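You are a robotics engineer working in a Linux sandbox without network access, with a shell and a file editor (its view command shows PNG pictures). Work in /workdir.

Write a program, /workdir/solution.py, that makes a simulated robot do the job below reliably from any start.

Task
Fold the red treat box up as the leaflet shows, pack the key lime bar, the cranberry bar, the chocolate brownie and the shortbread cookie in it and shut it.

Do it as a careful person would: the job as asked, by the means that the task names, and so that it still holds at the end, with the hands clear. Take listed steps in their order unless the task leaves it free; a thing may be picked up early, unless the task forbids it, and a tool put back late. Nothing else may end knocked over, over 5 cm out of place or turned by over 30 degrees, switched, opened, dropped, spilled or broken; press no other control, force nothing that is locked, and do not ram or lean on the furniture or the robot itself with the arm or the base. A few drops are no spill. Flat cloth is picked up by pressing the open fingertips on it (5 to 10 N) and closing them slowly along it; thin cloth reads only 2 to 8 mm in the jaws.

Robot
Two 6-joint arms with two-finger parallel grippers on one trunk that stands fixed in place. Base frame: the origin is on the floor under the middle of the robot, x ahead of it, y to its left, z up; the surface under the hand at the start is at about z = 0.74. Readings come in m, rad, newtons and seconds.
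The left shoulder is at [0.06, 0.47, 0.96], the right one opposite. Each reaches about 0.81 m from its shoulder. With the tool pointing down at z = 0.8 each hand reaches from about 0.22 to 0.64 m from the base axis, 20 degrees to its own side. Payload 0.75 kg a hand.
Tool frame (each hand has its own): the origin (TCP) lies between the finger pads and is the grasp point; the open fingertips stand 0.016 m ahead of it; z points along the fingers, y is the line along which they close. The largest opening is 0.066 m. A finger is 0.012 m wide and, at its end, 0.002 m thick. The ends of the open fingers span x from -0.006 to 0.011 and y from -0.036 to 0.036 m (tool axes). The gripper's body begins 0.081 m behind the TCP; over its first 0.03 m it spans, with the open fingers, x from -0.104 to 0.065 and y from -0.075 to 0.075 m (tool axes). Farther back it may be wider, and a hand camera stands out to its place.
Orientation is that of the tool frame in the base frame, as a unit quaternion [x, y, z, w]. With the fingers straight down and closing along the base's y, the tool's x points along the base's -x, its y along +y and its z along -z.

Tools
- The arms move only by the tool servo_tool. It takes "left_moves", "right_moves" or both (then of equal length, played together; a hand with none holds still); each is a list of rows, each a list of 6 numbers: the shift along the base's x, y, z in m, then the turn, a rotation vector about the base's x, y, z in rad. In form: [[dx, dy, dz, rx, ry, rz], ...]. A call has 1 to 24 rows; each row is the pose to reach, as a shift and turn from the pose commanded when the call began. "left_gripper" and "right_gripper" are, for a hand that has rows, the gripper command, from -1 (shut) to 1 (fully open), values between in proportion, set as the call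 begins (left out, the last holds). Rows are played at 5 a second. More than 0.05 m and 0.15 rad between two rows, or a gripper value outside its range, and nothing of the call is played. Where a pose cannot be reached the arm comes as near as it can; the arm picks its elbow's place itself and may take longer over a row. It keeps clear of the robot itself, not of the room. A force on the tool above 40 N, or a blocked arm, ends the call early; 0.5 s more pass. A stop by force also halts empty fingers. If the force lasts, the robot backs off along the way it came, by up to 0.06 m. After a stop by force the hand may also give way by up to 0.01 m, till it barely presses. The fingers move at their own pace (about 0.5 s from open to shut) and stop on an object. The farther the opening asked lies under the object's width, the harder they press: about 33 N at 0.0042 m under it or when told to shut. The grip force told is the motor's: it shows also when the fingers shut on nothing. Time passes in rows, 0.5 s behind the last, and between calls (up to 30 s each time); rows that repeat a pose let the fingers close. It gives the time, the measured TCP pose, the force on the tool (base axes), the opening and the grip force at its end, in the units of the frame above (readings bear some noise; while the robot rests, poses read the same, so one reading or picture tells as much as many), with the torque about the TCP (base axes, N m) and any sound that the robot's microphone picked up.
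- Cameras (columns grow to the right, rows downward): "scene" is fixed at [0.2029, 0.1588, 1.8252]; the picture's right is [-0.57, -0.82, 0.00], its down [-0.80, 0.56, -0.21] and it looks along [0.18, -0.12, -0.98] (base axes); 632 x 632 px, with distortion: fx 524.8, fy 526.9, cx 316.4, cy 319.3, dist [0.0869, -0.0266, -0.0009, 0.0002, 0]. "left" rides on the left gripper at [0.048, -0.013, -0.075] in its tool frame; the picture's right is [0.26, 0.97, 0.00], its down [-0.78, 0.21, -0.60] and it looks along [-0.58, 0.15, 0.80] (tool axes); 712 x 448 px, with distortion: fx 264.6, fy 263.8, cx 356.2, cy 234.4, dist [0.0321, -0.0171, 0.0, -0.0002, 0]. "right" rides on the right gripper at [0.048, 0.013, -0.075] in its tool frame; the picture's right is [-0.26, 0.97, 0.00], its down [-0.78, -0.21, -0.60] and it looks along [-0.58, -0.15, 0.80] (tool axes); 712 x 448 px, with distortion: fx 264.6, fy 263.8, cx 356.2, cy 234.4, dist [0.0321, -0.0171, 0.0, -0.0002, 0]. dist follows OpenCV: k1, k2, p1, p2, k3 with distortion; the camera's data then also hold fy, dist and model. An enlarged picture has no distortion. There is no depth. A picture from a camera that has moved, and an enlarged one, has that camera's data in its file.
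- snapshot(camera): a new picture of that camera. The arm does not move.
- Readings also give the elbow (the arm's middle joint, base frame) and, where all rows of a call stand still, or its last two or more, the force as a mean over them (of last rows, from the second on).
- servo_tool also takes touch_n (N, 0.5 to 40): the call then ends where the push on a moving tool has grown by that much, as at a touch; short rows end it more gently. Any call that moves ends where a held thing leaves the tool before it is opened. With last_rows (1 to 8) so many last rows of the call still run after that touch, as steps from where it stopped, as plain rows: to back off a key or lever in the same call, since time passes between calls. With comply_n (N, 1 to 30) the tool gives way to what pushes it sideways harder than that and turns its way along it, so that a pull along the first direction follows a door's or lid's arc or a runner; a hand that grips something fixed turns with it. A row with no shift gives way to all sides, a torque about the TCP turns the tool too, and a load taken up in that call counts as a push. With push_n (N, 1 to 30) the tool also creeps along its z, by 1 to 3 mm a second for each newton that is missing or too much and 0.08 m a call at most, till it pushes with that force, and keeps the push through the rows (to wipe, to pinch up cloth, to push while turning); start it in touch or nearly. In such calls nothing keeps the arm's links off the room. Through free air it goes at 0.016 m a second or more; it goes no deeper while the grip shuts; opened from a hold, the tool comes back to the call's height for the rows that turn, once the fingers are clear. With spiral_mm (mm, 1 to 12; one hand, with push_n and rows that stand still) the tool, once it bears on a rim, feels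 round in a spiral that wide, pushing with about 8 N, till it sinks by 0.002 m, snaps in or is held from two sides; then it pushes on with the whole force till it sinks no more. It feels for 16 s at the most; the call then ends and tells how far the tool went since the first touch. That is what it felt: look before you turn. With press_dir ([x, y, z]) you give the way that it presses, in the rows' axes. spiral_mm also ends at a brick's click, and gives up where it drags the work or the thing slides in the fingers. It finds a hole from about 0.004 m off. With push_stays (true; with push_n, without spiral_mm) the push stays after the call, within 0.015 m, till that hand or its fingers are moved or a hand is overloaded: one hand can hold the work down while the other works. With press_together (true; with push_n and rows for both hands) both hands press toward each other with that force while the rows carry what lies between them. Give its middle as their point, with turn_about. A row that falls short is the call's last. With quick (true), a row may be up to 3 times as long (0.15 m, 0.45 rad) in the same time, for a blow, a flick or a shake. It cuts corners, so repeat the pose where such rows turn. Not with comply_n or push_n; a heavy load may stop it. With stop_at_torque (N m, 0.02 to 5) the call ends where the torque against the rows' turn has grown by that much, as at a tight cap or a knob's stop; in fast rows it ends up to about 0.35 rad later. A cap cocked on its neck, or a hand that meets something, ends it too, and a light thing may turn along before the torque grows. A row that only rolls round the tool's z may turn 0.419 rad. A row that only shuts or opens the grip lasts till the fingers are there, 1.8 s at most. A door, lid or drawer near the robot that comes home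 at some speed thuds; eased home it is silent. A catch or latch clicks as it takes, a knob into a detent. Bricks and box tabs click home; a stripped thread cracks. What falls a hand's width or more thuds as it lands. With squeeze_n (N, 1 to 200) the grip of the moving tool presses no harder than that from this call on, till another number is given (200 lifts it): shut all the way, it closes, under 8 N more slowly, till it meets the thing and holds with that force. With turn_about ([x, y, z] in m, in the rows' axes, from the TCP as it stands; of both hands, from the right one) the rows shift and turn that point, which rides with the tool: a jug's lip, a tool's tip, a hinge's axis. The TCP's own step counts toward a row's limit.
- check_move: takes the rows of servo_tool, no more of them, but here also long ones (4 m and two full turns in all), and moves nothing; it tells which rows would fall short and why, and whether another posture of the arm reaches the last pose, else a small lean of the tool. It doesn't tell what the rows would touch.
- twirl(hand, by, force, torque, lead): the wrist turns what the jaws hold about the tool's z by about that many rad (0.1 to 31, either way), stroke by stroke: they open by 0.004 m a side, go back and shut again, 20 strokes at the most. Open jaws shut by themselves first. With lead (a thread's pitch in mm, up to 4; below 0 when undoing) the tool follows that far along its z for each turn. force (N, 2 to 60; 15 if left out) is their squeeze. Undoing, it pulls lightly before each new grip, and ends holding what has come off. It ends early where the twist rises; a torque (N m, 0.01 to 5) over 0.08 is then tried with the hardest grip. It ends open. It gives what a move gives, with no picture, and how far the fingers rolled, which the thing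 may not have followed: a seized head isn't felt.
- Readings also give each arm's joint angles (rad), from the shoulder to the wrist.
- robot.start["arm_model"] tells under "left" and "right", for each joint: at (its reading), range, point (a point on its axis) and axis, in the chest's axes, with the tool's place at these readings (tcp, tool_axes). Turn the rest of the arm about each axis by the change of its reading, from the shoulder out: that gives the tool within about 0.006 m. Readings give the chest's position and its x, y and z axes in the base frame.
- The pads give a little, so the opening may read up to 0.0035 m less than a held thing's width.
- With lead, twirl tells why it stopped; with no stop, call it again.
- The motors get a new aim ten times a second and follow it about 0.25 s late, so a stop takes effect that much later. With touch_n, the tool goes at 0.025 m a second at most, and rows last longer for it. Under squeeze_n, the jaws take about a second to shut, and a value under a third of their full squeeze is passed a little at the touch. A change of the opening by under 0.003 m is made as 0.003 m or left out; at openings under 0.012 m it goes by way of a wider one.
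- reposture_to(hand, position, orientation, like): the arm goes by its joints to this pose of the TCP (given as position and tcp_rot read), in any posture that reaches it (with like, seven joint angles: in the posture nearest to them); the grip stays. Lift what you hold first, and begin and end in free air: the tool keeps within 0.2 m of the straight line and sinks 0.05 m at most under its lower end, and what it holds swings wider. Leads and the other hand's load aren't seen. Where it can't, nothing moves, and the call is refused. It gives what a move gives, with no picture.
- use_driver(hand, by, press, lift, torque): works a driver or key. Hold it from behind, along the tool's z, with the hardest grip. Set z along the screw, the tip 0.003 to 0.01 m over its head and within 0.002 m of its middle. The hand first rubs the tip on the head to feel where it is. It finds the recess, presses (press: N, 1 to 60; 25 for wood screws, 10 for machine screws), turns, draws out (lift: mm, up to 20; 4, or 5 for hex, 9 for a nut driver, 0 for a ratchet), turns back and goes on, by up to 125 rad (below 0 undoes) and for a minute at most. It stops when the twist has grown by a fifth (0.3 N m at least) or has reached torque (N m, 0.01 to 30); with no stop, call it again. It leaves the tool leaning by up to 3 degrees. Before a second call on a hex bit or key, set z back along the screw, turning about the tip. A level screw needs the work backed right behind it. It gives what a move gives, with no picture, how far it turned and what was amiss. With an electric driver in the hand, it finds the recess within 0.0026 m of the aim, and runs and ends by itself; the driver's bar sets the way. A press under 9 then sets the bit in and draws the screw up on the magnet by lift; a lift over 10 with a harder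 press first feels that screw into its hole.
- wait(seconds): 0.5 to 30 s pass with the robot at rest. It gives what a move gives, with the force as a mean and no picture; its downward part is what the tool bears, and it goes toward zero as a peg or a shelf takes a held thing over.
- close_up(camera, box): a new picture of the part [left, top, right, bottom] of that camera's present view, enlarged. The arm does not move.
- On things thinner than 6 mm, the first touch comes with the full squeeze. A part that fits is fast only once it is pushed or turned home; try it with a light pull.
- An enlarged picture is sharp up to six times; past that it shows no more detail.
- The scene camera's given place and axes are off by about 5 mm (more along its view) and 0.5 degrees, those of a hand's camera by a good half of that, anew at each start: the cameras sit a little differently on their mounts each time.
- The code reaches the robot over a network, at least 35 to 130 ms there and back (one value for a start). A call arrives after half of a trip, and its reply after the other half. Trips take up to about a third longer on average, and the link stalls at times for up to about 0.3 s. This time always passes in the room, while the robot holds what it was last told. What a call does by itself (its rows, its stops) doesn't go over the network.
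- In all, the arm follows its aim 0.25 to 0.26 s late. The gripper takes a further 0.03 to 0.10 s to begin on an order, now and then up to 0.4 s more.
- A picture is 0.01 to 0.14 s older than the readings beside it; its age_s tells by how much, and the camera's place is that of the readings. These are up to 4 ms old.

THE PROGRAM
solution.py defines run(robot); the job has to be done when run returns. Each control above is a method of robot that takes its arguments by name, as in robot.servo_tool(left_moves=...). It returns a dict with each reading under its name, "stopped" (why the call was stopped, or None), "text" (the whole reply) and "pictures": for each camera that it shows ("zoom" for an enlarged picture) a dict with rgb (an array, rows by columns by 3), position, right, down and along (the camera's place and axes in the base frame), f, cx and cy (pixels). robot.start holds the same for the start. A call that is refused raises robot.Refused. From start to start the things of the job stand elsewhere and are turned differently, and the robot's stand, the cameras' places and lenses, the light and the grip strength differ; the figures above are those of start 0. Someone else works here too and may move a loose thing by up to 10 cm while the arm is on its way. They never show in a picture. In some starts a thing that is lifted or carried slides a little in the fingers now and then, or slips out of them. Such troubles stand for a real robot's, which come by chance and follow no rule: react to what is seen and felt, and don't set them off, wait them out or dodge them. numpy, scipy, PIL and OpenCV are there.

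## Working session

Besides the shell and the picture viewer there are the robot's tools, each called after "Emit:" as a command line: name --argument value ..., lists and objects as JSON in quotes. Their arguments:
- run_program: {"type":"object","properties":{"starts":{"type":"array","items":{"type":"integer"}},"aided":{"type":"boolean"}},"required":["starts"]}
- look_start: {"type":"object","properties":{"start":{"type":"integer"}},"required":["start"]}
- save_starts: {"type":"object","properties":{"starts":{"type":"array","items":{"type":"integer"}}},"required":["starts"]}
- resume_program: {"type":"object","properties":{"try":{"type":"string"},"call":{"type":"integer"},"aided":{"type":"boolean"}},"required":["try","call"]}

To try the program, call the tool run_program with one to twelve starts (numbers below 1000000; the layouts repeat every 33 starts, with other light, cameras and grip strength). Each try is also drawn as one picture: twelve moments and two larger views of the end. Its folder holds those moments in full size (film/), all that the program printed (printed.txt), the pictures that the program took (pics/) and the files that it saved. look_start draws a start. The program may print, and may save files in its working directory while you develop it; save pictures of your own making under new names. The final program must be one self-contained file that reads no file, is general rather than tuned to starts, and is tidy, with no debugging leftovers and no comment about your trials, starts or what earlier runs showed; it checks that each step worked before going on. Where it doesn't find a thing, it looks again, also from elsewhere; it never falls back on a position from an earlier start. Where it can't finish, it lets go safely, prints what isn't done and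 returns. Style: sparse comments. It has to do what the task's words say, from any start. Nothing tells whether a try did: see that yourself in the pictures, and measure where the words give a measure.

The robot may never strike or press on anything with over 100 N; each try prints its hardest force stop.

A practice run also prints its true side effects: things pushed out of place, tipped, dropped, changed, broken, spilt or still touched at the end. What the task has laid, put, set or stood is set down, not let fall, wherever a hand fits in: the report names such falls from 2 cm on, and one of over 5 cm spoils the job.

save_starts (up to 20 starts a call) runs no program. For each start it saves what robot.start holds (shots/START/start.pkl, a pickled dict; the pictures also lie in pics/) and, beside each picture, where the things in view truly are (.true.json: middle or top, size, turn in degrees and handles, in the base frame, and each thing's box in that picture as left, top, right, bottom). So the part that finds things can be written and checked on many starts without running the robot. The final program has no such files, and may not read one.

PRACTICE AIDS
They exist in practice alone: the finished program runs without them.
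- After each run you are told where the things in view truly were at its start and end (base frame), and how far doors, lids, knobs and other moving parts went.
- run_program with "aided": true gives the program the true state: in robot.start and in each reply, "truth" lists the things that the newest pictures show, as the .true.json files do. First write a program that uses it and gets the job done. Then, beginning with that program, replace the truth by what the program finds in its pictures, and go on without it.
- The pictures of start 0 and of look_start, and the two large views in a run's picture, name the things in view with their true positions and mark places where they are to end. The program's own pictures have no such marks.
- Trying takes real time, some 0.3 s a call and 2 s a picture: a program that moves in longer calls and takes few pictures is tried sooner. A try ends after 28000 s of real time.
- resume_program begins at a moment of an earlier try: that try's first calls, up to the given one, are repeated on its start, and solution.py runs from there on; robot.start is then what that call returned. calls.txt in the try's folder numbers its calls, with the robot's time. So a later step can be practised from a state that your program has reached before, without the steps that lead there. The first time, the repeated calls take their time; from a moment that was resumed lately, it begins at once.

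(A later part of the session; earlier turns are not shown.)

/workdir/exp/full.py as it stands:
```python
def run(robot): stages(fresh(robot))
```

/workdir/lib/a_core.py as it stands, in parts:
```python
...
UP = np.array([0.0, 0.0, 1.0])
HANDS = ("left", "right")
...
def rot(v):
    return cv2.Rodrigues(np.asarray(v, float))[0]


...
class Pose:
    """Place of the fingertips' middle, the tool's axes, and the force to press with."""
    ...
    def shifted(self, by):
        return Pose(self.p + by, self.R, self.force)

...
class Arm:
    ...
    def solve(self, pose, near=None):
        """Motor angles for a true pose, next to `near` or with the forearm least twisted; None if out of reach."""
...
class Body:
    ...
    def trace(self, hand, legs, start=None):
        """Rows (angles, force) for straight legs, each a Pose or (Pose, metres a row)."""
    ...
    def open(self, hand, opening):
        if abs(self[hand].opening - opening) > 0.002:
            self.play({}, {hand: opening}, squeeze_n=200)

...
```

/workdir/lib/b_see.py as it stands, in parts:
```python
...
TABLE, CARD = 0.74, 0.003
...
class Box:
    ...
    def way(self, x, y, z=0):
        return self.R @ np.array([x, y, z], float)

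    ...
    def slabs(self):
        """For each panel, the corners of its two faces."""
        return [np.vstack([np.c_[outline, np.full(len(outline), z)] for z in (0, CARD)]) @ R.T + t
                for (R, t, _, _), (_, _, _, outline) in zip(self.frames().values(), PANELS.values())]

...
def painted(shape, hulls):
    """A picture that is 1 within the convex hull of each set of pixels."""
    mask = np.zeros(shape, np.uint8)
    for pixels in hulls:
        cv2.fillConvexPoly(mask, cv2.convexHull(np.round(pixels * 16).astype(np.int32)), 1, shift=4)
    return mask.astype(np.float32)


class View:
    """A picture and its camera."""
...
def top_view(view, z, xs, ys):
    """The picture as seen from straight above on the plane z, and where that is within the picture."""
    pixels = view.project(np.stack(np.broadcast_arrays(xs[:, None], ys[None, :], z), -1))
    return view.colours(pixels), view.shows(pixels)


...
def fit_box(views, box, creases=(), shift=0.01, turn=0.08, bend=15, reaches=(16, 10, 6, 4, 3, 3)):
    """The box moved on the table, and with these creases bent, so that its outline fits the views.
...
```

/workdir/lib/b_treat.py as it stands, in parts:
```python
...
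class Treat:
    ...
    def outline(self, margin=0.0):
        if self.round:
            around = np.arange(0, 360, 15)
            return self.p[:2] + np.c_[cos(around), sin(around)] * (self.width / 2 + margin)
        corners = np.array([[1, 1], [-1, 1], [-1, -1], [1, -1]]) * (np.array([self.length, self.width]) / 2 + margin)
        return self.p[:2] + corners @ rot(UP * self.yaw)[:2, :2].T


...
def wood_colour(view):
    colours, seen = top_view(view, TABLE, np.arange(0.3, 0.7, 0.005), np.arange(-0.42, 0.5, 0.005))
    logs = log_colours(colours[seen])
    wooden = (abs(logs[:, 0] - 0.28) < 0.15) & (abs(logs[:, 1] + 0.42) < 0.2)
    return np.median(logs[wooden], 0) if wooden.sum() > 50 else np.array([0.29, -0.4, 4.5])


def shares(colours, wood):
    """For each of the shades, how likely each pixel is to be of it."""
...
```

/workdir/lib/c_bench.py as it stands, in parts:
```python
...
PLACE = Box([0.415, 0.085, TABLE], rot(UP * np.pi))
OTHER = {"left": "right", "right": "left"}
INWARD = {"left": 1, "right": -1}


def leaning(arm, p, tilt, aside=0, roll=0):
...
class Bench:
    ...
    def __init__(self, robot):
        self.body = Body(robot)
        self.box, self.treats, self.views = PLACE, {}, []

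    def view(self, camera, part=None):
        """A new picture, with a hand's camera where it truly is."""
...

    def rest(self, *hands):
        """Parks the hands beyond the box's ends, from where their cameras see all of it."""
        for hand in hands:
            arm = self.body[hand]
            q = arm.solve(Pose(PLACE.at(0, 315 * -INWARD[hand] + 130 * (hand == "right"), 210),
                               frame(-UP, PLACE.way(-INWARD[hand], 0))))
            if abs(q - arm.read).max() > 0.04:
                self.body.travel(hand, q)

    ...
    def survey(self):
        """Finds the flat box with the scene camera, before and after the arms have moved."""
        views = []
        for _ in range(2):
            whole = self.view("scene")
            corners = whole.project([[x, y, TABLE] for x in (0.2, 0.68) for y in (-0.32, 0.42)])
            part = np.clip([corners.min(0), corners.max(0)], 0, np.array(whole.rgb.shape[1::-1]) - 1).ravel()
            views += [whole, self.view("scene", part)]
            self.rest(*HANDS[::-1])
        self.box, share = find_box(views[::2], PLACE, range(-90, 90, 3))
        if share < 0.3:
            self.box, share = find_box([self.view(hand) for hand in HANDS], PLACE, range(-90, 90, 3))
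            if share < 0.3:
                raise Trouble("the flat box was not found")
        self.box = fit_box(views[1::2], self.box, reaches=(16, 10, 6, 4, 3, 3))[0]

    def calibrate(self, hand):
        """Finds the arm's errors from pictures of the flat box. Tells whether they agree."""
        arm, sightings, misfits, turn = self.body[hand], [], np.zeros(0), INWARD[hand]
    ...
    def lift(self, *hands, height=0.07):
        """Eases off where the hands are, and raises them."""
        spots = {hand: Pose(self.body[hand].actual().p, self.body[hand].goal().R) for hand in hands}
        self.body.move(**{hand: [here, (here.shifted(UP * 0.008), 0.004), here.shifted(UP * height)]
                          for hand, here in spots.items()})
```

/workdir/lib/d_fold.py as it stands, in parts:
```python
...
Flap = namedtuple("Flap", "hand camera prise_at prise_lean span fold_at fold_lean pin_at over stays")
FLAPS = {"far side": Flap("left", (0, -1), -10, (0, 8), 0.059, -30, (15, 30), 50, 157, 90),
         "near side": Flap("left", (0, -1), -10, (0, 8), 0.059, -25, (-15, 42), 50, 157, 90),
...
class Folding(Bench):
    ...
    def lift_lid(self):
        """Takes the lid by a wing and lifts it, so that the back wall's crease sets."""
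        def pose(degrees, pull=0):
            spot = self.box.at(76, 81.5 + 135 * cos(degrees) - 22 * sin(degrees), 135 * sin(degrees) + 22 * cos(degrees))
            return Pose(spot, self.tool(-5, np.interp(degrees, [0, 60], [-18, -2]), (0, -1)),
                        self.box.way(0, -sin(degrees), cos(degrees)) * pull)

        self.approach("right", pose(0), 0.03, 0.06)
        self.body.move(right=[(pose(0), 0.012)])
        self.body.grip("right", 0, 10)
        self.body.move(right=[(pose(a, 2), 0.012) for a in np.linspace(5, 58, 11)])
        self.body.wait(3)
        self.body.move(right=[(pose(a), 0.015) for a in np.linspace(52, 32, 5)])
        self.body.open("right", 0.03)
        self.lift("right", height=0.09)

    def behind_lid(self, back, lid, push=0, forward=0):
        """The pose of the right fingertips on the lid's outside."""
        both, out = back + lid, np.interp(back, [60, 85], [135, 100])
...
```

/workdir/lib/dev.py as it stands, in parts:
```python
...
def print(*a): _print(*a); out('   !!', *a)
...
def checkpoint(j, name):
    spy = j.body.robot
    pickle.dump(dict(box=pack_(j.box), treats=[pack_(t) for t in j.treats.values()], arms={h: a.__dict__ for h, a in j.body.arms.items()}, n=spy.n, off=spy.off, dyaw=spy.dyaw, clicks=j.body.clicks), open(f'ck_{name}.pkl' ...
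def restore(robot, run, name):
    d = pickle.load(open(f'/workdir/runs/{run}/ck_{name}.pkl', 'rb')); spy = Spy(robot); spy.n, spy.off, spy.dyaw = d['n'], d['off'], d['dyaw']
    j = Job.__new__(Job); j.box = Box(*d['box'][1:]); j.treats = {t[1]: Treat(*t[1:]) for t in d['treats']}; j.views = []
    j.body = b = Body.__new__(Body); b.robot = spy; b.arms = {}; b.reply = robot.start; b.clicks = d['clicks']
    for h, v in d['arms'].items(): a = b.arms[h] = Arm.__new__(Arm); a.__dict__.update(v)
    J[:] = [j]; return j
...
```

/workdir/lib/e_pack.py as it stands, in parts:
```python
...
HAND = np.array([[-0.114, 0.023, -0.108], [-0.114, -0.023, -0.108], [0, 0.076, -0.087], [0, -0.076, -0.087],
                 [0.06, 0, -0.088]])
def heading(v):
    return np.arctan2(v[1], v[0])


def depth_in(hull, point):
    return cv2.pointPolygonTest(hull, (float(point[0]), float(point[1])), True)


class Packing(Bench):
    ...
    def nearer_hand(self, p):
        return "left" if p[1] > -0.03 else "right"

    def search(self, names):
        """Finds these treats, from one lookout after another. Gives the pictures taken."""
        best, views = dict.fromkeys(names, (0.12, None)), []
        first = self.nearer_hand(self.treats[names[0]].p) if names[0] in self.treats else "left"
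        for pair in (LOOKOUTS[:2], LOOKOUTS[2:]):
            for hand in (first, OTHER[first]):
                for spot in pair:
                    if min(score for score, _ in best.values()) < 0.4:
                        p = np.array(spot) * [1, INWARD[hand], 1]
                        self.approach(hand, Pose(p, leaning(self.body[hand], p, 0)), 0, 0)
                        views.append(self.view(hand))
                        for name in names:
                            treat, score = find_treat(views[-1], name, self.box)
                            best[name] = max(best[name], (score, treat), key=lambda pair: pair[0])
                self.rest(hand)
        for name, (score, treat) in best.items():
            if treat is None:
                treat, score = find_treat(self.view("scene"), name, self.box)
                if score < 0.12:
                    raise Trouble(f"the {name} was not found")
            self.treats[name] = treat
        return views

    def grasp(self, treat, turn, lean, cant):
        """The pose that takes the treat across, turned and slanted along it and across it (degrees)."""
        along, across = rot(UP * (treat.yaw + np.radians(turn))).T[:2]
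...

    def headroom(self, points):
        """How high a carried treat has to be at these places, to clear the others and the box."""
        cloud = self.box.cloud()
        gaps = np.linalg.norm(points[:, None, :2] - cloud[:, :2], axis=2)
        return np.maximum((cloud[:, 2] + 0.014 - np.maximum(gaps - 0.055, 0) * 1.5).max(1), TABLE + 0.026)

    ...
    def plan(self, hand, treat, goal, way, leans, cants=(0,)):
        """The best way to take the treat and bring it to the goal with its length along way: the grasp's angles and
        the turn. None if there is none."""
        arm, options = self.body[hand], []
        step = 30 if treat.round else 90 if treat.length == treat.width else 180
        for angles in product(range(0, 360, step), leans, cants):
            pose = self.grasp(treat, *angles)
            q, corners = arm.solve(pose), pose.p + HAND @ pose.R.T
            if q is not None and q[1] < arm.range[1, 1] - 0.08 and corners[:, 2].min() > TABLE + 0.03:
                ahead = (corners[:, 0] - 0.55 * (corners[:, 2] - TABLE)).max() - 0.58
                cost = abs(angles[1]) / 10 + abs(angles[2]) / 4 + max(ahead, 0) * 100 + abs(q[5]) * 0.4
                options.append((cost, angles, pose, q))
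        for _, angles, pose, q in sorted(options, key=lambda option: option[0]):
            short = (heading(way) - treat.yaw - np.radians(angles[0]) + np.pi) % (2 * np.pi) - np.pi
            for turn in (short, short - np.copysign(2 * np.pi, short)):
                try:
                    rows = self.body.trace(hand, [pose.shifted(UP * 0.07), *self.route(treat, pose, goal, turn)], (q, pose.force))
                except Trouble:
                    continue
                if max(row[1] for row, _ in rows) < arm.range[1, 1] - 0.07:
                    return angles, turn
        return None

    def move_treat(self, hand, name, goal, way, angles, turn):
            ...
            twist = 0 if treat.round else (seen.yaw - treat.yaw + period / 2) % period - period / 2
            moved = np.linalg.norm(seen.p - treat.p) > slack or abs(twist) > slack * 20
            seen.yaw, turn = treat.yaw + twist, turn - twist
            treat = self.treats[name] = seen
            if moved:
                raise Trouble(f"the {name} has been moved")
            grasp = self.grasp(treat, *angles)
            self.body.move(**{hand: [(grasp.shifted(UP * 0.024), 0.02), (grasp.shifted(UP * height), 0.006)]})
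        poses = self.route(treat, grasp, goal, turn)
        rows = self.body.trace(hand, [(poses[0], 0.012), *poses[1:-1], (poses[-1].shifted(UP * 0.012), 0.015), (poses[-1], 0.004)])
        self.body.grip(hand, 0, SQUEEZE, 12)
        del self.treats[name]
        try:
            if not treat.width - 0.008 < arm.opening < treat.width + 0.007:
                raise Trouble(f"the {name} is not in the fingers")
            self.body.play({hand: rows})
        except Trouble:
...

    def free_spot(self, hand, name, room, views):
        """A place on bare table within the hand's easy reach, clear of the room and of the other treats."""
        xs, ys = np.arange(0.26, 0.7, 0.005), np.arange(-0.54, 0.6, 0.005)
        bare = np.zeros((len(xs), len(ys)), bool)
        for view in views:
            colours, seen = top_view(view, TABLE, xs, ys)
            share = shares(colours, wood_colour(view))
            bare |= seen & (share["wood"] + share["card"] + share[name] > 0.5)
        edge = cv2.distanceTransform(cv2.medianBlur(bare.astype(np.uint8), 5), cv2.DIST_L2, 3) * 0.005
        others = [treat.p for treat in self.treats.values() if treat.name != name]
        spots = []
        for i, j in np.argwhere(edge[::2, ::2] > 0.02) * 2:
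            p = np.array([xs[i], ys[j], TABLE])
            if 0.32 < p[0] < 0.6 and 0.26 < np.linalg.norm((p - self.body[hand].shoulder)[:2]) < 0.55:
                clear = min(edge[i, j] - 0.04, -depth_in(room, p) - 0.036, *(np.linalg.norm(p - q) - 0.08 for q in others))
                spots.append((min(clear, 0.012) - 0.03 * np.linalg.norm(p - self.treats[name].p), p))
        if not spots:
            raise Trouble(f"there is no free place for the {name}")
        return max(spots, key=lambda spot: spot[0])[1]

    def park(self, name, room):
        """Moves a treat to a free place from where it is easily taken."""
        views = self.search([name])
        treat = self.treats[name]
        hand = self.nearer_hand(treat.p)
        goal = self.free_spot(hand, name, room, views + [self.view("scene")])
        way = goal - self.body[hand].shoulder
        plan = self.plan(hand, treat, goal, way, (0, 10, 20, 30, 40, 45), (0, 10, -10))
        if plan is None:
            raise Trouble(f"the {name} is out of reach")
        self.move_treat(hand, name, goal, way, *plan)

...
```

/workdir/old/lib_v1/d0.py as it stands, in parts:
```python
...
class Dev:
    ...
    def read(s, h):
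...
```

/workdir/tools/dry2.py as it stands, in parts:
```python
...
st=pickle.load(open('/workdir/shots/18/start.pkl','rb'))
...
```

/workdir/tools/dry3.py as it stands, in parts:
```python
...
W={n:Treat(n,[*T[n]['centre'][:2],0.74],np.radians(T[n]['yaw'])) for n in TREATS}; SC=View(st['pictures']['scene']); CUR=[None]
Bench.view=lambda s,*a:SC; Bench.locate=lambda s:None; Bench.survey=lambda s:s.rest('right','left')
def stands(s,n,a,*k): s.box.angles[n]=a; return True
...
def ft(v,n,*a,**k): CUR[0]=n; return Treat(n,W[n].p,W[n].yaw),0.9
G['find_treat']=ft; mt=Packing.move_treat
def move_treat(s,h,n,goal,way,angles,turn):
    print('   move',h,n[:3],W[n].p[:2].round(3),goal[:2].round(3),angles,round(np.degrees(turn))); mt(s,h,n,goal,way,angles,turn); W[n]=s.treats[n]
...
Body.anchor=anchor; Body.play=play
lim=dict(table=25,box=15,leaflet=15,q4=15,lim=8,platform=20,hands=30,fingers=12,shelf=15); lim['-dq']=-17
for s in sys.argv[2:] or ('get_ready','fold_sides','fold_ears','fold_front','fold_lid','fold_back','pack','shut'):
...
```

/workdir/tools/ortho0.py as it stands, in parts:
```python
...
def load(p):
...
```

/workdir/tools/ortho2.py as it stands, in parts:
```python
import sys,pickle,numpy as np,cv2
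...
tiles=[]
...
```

```bash
cd /workdir && python3 - <<'E'
p='lib/d_fold.py'; s=open(p).read()
s=s.replace('"far side": Flap("left", (0, -1), -10, (0, 8)','"far side": Flap("left", (0, -1), -20, (0, 13)')
s=s.replace('''        self.lift("right", height=0.09)

''','''        self.lift("right", height=0.09)
        self.rest("right")

''')
open(p,'w').write(s)
p='lib/e_pack.py'; s=open(p).read()
s=s.replace("if max(row[1] for row, _ in rows) < arm.range[1, 1] - 0.07:","if rows[-1][0][1] < arm.range[1, 1] - 0.13:")
open(p,'w').write(s)
E
python3 tools/dry3.py 18 get_ready fold_sides; (for s in 0 1 2 3 4 5 6 7 9; do python3 tools/dry3.py $s get_ready fold pack; done > /tmp/o1 2>&1 &  for s in 10 11 12 13 14 15 16 17 19; do python3 tools/dry3.py $s get_ready fold pack; done > /tmp/o2 2>&1; wait); cat /tmp/o1 /tmp/o2 | sed 's/move_treat/mt/g; s/   move //' | cut -c1-150
```

```text
   move right sho [ 0.48  -0.237] [ 0.54 -0.3 ] (300, 0, 0) -14
18 get_ready 108s leaflet=9[move_treat<move_treat] q4=11[press<drag_box]
18 fold_sides 113s lim=7[hook<overfold] platform=6[hook<overfold] hands=29[overfold<fold]
0 get_ready 95s platform=19[calibrate<<lambda>]
left key [0.417 0.365] [0.453 0.113] (180, 0, 0) -31
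left cra [0.524 0.394] [0.377 0.113] (180, 0, 0) -35
left cho [0.645 0.373] [0.449 0.048] (0, 22, 0) -111
right sho [ 0.35  -0.414] [0.382 0.046] (330, 15, 0) 77
0 pack 94s leaflet=-59[mt<mt] q4=6[mt<mt]
1 get_ready 89s q4=15[lift<drag_box]
pack the key lime bar: the key lime bar is out of reach
pack the key lime bar: the key lime bar is out of reach
pack the key lime bar: the key lime bar is out of reach
pack the key lime bar: the key lime bar is out of reach
pack the key lime bar: the key lime bar is out of reach
pack the key lime bar: the key lime bar is out of reach
pack the key lime bar: the key lime bar is out of reach
TROUBLE could not pack the key lime bar
1 pack 35s 
right sho [ 0.557 -0.223] [ 0.57 -0.28] (0, 0, 0) -47
2 get_ready 109s leaflet=-21[mt<mt] q4=10[press<drag_box]
left key [0.58  0.328] [0.453 0.113] (180, 0, 0) -17
left cra [0.451 0.403] [0.377 0.113] (180, 0, 0) -158
left cho [0.677 0.378] [0.449 0.048] (180, 22, 0) -50
right sho [ 0.57 -0.28] [0.382 0.046] (0, 15, 0) 70
2 pack 99s leaflet=-100[mt<mt]
right sho [ 0.399 -0.293] [ 0.4  -0.34] (210, 0, 0) 0
3 get_ready 114s q4=15[drag_box<<lambda>]
left key [0.346 0.375] [0.453 0.113] (180, 0, 0) -161
left cra [0.614 0.514] [0.377 0.113] (180, 22, 0) -105
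left cho [0.404 0.469] [0.449 0.048] (90, 0, 0) -89
right sho [ 0.4  -0.34] [0.382 0.046] (0, 15, 0) 69
3 pack 100s leaflet=-25[mt<mt] shelf=-24[approach<mt] q4=14[mt<mt]
left key [0.504 0.333] [0.32 0.35] (0, 0, 0) -70
4 get_ready 118s lim=4[calibrate<<lambda>] q4=15[press<drag_box]
left key [0.32 0.35] [0.453 0.113] (0, 0, 0) -65
left cra [0.412 0.374] [0.377 0.113] (180, 0, 0) -80
left cho [0.596 0.358] [0.449 0.048] (270, 22, 0) -66
right sho [ 0.336 -0.368] [0.382 0.046] (150, 15, 0) 58
4 pack 93s leaflet=-12[mt<mt] q4=8[mt<mt]
left key [0.377 0.325] [0.38 0.37] (0, 0, 0) 91
5 get_ready 124s 
left key [0.38 0.37] [0.453 0.113] (0, 0, 0) -73
left cra [0.671 0.222] [0.57 0.27] (180, 30, 10) 55
left cra [0.57 0.27] [0.377 0.113] (0, 15, 0) -69
left cho [0.644 0.376] [0.449 0.048] (0, 22, 0) -76
right sho [ 0.515 -0.324] [0.382 0.046] (60, 15, 0) 63
5 pack 120s leaflet=-98[mt<mt] lim=6[mt<mt]
right sho [ 0.569 -0.24 ] [ 0.57 -0.28] (210, 0, 0) -116
6 get_ready 121s leaflet=-23[mt<mt] platform=14[calibrate<<lambda>] q4=15[drag_box<<lambda>]
left key [0.358 0.38 ] [0.453 0.113] (0, 0, 0) -62
left cra [0.621 0.351] [0.377 0.113] (0, 22, 0) -68
left cho [0.525 0.341] [0.449 0.048] (180, 0, 0) -115
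right sho [ 0.57 -0.28] [0.382 0.046] (0, 15, 0) 70
6 pack 97s leaflet=-35[mt<mt]
right sho [ 0.436 -0.264] [ 0.51 -0.32] (0, 0, 0) -8
7 get_ready 110s lim=4[calibrate<<lambda>] platform=17[calibrate<<lambda>]
left key [0.52  0.416] [0.453 0.113] (180, 0, 0) -39
left cra [0.354 0.374] [0.377 0.113] (0, 0, 0) -151
left cho [0.538 0.507] [0.449 0.048] (0, 0, 0) -153
right sho [ 0.51 -0.32] [0.382 0.046] (0, 15, 0) 72
7 pack 101s shelf=-59[approach<mt]
right sho [ 0.466 -0.259] [ 0.51 -0.32] (330, 0, 0) -7
9 get_ready 108s lim=4[calibrate<<lambda>] platform=4[calibrate<<lambda>] q4=15[lift<drag_box]
left key [0.613 0.347] [0.453 0.113] (0, 22, 0) -44
left cra [0.516 0.334] [0.377 0.113] (0, 0, 0) -74
left cho [0.402 0.406] [0.449 0.048] (90, 0, 0) -117
right sho [ 0.51 -0.32] [0.382 0.046] (0, 15, 0) 72
9 pack 96s leaflet=-38[mt<mt]
10 get_ready 92s q4=12[press<drag_box]
left key [0.644 0.307] [0.453 0.113] (180, 22, 0) -102
left cra [0.483 0.35 ] [0.377 0.113] (180, 0, 0) -81
left cho [0.627 0.401] [0.449 0.048] (90, 0, 0) 61
right sho [ 0.599 -0.368] [0.382 0.046] (270, 22, 0) 97
10 pack 97s box=13[mt<mt] leaflet=-53[mt<mt]
11 get_ready 92s platform=3[calibrate<<lambda>] q4=11[press<drag_box]
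left key [0.712 0.385] [0.48 0.27] (0, 30, 0) 0
left key [0.48 0.27] [0.453 0.113] (0, 0, 0) -65
left cra [0.489 0.364] [0.377 0.113] (0, 0, 0) -117
left cho [0.611 0.322] [0.449 0.048] (0, 22, 0) -76
right sho [ 0.481 -0.405] [0.382 0.046] (240, 15, 0) 83
11 pack 122s leaflet=-128[mt<mt] q4=2[mt<mt]
left key [0.406 0.33 ] [0.32 0.35] (180, 0, 0) -1
left cra [0.508 0.322] [0.33 0.44] (0, 0, 0) 99
12 get_ready 149s q4=15[lift<drag_box]
left key [0.32 0.35] [0.453 0.113] (0, 0, 0) -65
left cra [0.33 0.44] [0.377 0.113] (0, 0, 0) -84
left cho [0.603 0.339] [0.449 0.048] (270, 22, 0) -108
right sho [ 0.582 -0.338] [0.382 0.046] (270, 15, 0) 39
12 pack 96s leaflet=-15[mt<mt]
right sho [ 0.401 -0.267] [ 0.4  -0.34] (90, 0, 0) -8
13 get_ready 106s 
left key [0.416 0.394] [0.453 0.113] (180, 0, 0) -39
left cra [0.659 0.356] [0.377 0.113] (0, 22, 0) -137
left cho [0.645 0.135] [0.55 0.23] (0, 40, 0) -15
left cho [0.55 0.23] [0.449 0.048] (90, 0, 0) -154
right sho [ 0.4  -0.34] [0.382 0.046] (0, 15, 0) 69
13 pack 127s leaflet=-85[mt<mt] q4=0[lift<stand_back]
right sho [ 0.495 -0.264] [ 0.53 -0.32] (300, 0, 0) -3
14 get_ready 124s platform=-10[calibrate<<lambda>]
left key [0.351 0.366] [0.453 0.113] (0, 0, 0) -10
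left cra [0.495 0.357] [0.377 0.113] (0, 0, 0) -138
left cho [0.58  0.312] [0.449 0.048] (270, 22, 0) -80
right sho [ 0.53 -0.32] [0.382 0.046] (0, 15, 0) 72
14 pack 96s leaflet=12[mt<mt]
left key [0.394 0.336] [0.39 0.37] (0, 0, 0) -82
15 get_ready 118s platform=18[calibrate<<lambda>] q4=14[press<drag_box]
left key [0.39 0.37] [0.453 0.113] (0, 0, 0) -73
left cra [0.309 0.42 ] [0.377 0.113] (0, 0, 0) -146
left cho [0.677 0.266] [0.55 0.24] (180, 30, -10) -55
left cho [0.55 0.24] [0.449 0.048] (90, 0, 0) -155
right sho [ 0.474 -0.334] [0.382 0.046] (180, 15, 0) 78
15 pack 128s leaflet=-89[mt<mt]
right sho [ 0.597 -0.221] [ 0.57 -0.28] (30, 20, 0) -25
16 get_ready 122s leaflet=-22[mt<mt] platform=16[calibrate<<lambda>] q4=9[press<drag_box]
left key [0.355 0.351] [0.453 0.113] (180, 0, 0) -63
left cra [0.52  0.352] [0.377 0.113] (0, 0, 0) -17
left cho [0.462 0.434] [0.449 0.048] (270, 0, 0) -91
right sho [ 0.57 -0.28] [0.382 0.046] (0, 15, 0) 70
16 pack 94s 
17 get_ready 98s q4=15[drag_box<<lambda>]
left key [0.347 0.37 ] [0.453 0.113] (180, 0, 0) -104
left cra [0.489 0.405] [0.377 0.113] (0, 0, 0) -27
left cho [0.658 0.317] [0.449 0.048] (270, 22, 0) -81
right sho [ 0.392 -0.338] [0.382 0.046] (120, 15, 0) 81
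17 pack 94s leaflet=-65[mt<mt] q4=15[mt<mt]
19 get_ready 87s 
left key [0.484 0.434] [0.453 0.113] (0, 0, 0) -120
left cra [0.418 0.356] [0.377 0.113] (0, 0, 0) -82
left cho [0.532 0.346] [0.449 0.048] (0, 0, 0) -8
right sho [ 0.397 -0.318] [0.382 0.046] (60, 15, 0) 77
19 pack 96s 
```

```bash
cd /workdir && python3 - <<'E'
import json,glob,collections
C=collections.Counter()
for f in glob.glob('shots/*/pics/000_*.true.json'):
    d=json.load(open(f)); d=d['things'] if isinstance(d,dict) else d
    for t in d:
        if 'red treat' not in t['name']: C[t['name']]+=1
print(C)
E
python3 tools/ortho2.py 0 2 5 10 11 13 15 17
```

```text
Counter({'key lime bar': 60, 'cranberry bar': 60, 'chocolate brownie': 60, 'shortbread cookie': 60, 'flashlight battery': 24})
```

View /workdir/view/o.png

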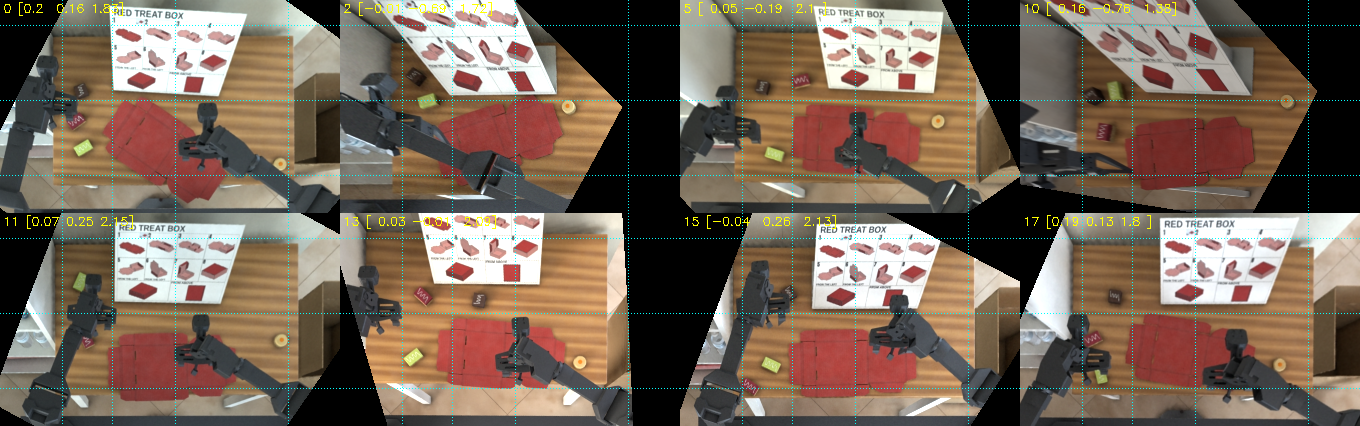

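```bash
cd /workdir && python3 - <<'E'
p='lib/c_bench.py'; s=open(p).read()
s=s.replace('''INWARD = {"left": 1, "right": -1}
''','''INWARD = {"left": 1, "right": -1}
MAP_X, MAP_Y = np.arange(0.2, 0.9, 0.005), np.arange(-0.6, 0.7, 0.005)
''')
s=s.replace('''        self.box, self.treats, self.views = PLACE, {}, []
''','''        self.box, self.treats, self.views = PLACE, {}, []
        self.table = np.zeros((len(MAP_X), len(MAP_Y)), np.uint8)
''')
s=s.replace('''    def rest(self, *hands):''','''    def chart(self, view):
        """Adds to the map of where the table is open from above."""
        colours, seen = top_view(view, TABLE, MAP_X, MAP_Y)
        wood = seen & (shares(colours, wood_colour(view))["wood"] > 0.5)
        self.table |= cv2.morphologyEx(wood.astype(np.uint8), cv2.MORPH_OPEN, np.ones((5, 5)))
        things = [corners[:, :2] for corners in self.box.slabs()] + [treat.outline(0.012) for treat in self.treats.values()]
        self.table |= painted(self.table.shape, [(xy - [MAP_X[0], MAP_Y[0]])[:, ::-1] / 0.005 for xy in things]) > 0

    def margins(self, points):
        """How far within the open table these places are; negative beyond it."""
        table = cv2.morphologyEx(self.table, cv2.MORPH_CLOSE, np.ones((7, 7)))
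        depth = cv2.distanceTransform(table, cv2.DIST_L2, 3) - cv2.distanceTransform(1 - table, cv2.DIST_L2, 3)
        cells = np.clip(np.round((points[..., :2] - [MAP_X[0], MAP_Y[0]]) / 0.005), 0, np.array(table.shape) - 1).astype(int)
        return depth[cells[..., 0], cells[..., 1]] * 0.005

    def rest(self, *hands):''')
s=s.replace('''        self.box = fit_box(views[1::2], self.box, reaches=(16, 10, 6, 4, 3, 3))[0]
''','''        self.box = fit_box(views[1::2], self.box, reaches=(16, 10, 6, 4, 3, 3))[0]
        for view in views[::2]:
            self.chart(view)
''')
open(p,'w').write(s)

p='lib/e_pack.py'; s=open(p).read()
s=s.replace('''        """Finds these treats, from one lookout after another. Gives the pictures taken."""''','''        """Finds these treats, from one lookout after another."""''')
s=s.replace('''            self.treats[name] = treat
        return views
''','''            self.treats[name] = treat
        for view in views:
            self.chart(view)
''')
a=s.index("    def headroom("); b=s.index("    def move_treat(")
s=s[:a]+'''    def path(self, start, goal):
        """The places that a treat is carried through: low, but clear of the other treats and of the box."""
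        points, cloud = np.linspace(start, goal, 4 + int(np.linalg.norm(goal - start) / 0.025)), self.box.cloud()
        gaps = np.linalg.norm(points[:, None, :2] - cloud[:, :2], axis=2)
        points[:, 2] = np.maximum((cloud[:, 2] + 0.014 - np.maximum(gaps - 0.055, 0) * 1.5).max(1), TABLE + 0.026)
        return np.vstack([points, goal])

    def route(self, treat, grasp, path, turn):
        """The hand's poses along the path, turning the treat by this much on the way."""
        turns = [rot(UP * turn * part) for part in np.append(np.linspace(0, 1, len(path) - 1), 1)]
        return [Pose(p + R @ (grasp.p - treat.p), R @ grasp.R) for p, R in zip(path, turns)]

    def plan(self, hand, treat, goal, way, leans, cants=(0,)):
        """The best way to take the treat and bring it to the goal with its length along way: the grasp's angles and
        the turn. None if there is none."""
        arm, path, options = self.body[hand], self.path(treat.p, goal), []
        step = 30 if treat.round else 90 if treat.length == treat.width else 180
        for angles in product(range(0, 360, step), leans, cants):
            pose = self.grasp(treat, *angles)
            q = arm.solve(pose)
            if q is None or q[1] > arm.range[1, 1] - 0.08 or (pose.p + HAND @ pose.R.T)[:, 2].min() < TABLE + 0.03:
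                continue
            short = (heading(way) - treat.yaw - np.radians(angles[0]) + np.pi) % (2 * np.pi) - np.pi
            for turn in (short, short - np.copysign(2 * np.pi, short)):
                poses = [pose.shifted(UP * 0.08), pose, *self.route(treat, pose, path, turn)]
                # What stands at the back of the table leans away.
                corners = np.vstack([pose.p + HAND @ pose.R.T for pose in poses])
                corners[:, 0] = np.maximum(corners[:, 0] - 0.5 * (corners[:, 2] - TABLE), 0.36)
                risk = max(0.02 - self.margins(corners).min(), 0)
                options.append((abs(angles[1]) / 10 + abs(angles[2]) / 4 + abs(turn) * 0.3 + risk * 100, angles, turn, poses))
        for _, angles, turn, poses in sorted(options, key=lambda option: option[0]):
            try:
                rows = self.body.trace(hand, poses[1:], (arm.solve(poses[0]), np.zeros(3)))
            except Trouble:
                continue
            if rows[-1][0][1] < arm.range[1, 1] - 0.13:
                return angles, turn
        return None

'''+s[b:]
s=s.replace("            if q is None or q[1] > arm.range[1, 1] - 0.08 or (pose.p + HAND @ pose.R.T)[:, 2].min() < TABLE + 0.03:","""            if (q is None or q[1] > arm.range[1, 1] - 0.08 or arm.solve(pose.shifted(UP * 0.08)) is None
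                    or (pose.p + HAND @ pose.R.T)[:, 2].min() < TABLE + 0.03):""")
s=s.replace("poses = self.route(treat, grasp, goal, turn)","poses = self.route(treat, grasp, self.path(treat.p, goal), turn)")
a=s.index("    def free_spot("); b=s.index("        way = goal - self.body[hand].shoulder")
s=s[:a]+'''    def free_spot(self, hand, name, room):
        """A place on the table within the hand's easy reach, clear of the room and of the other treats."""
        spots = np.array([(x, y, TABLE) for x in MAP_X[::2] if 0.32 < x < 0.6 for y in MAP_Y[::2]])
        spots = spots[abs(np.linalg.norm((spots - self.body[hand].shoulder)[:, :2], axis=1) - 0.41) < 0.14]
        clear = np.min([self.margins(spots) - 0.04, [-depth_in(room, p) - 0.036 for p in spots],
                        *[np.linalg.norm(spots - other.p, axis=1) - 0.08
                          for other in self.treats.values() if other.name != name]], 0)
        return spots[np.argmax(np.minimum(clear, 0.012) - 0.03 * np.linalg.norm(spots - self.treats[name].p, axis=1))]

    def park(self, name, room):
        """Moves a treat to a free place from where it is easily taken."""
        if name not in self.treats:
            self.search([name])
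        treat = self.treats[name]
        hand = self.nearer_hand(treat.p)
        goal = self.free_spot(hand, name, room)
'''+s[b:]
open(p,'w').write(s)
p='lib/dev.py'; s=open(p).read()
s=s.replace("clicks=j.body.clicks)","clicks=j.body.clicks, table=j.table)").replace("j.views = []\n","j.views = []; j.table = d['table']\n")
open(p,'w').write(s)
p='tools/dry3.py'; s=open(p).read()
s=s.replace("Bench.survey=lambda s:s.rest('right','left')","Bench.survey=lambda s:(s.rest('right','left'),s.chart(SC),[s.chart(View(st['pictures'][h])) for h in HANDS])").replace("lim=dict(table=25,box=15,leaflet=15,","lim=dict(table=25,box=15,leaflet=-150,")
open(p,'w').write(s)
E
(for s in 0 2 5 ; do python3 tools/dry3.py $s get_ready fold pack; done > /tmp/o1 2>&1 &  for s in 11 13 12; do python3 tools/dry3.py $s get_ready fold pack; done > /tmp/o2 2>&1; wait); cat /tmp/o1 /tmp/o2 | sed 's/move_treat/mt/g; s/   move //' | cut -c1-150; ./mk exp/full.py
```

```text
0 get_ready 95s platform=19[calibrate<<lambda>]
left key [0.417 0.365] [0.453 0.113] (180, 0, 0) -31
left cra [0.524 0.394] [0.377 0.113] (180, 0, 0) -35
left cho [0.645 0.373] [0.449 0.048] (270, 8, 0) -21
right sho [ 0.35  -0.414] [0.382 0.046] (90, 15, 0) -43
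0 pack 95s lim=8[mt<mt]
right sho [ 0.557 -0.223] [ 0.57 -0.28] (300, 0, 0) 13
2 get_ready 103s q4=10[press<drag_box]
left key [0.58  0.328] [0.453 0.113] (180, 0, 0) -17
left cra [0.451 0.403] [0.377 0.113] (0, 0, 0) 22
left cho [0.677 0.378] [0.449 0.048] (180, 22, 0) -50
right sho [ 0.57 -0.28] [0.382 0.046] (30, 15, 0) 40
2 pack 94s 
left key [0.377 0.325] [0.38 0.37] (180, 0, 0) -89
5 get_ready 119s 
left key [0.38 0.37] [0.453 0.113] (0, 0, 0) -73
left cra [0.671 0.222] [0.57 0.27] (180, 30, 10) 55
left cra [0.57 0.27] [0.377 0.113] (0, 0, 0) -69
left cho [0.644 0.376] [0.449 0.048] (0, 8, 0) -76
right sho [ 0.515 -0.324] [0.382 0.046] (120, 15, 0) 3
5 pack 116s lim=6[mt<mt]
11 get_ready 92s platform=3[calibrate<<lambda>] q4=11[press<drag_box]
left key [0.712 0.385] [0.59 0.42] (0, 30, 0) 20
left key [0.59 0.42] [0.453 0.113] (0, 0, 0) -85
left cra [0.489 0.364] [0.377 0.113] (180, 0, 0) 63
left cho [0.611 0.322] [0.449 0.048] (270, 0, 0) 14
right sho [ 0.481 -0.405] [0.382 0.046] (330, 15, 0) -7
11 pack 115s q4=11[mt<mt]
right sho [ 0.401 -0.267] [ 0.4  -0.34] (90, 0, 0) -8
13 get_ready 102s 
left key [0.416 0.394] [0.453 0.113] (180, 0, 0) -39
left cra [0.659 0.356] [0.377 0.113] (0, 15, 0) -137
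left cho [0.645 0.135] [0.55 0.23] (0, 30, 0) -15
left cho [0.55 0.23] [0.449 0.048] (270, 0, 0) 26
right sho [ 0.4  -0.34] [0.382 0.046] (30, 15, 0) 39
13 pack 119s lim=6[mt<mt] q4=13[mt<mt]
left key [0.406 0.33 ] [0.41 0.37] (180, 0, 0) 8
left cra [0.508 0.322] [0.51 0.35] (0, 0, 0) 90
12 get_ready 139s q4=15[lift<drag_box]
left key [0.41 0.37] [0.453 0.113] (0, 0, 0) -74
left cra [0.51 0.35] [0.377 0.113] (0, 0, 0) -75
left cho [0.603 0.339] [0.449 0.048] (180, 0, 0) -18
right sho [ 0.582 -0.338] [0.382 0.046] (300, 15, 0) 9
12 pack 95s 
```

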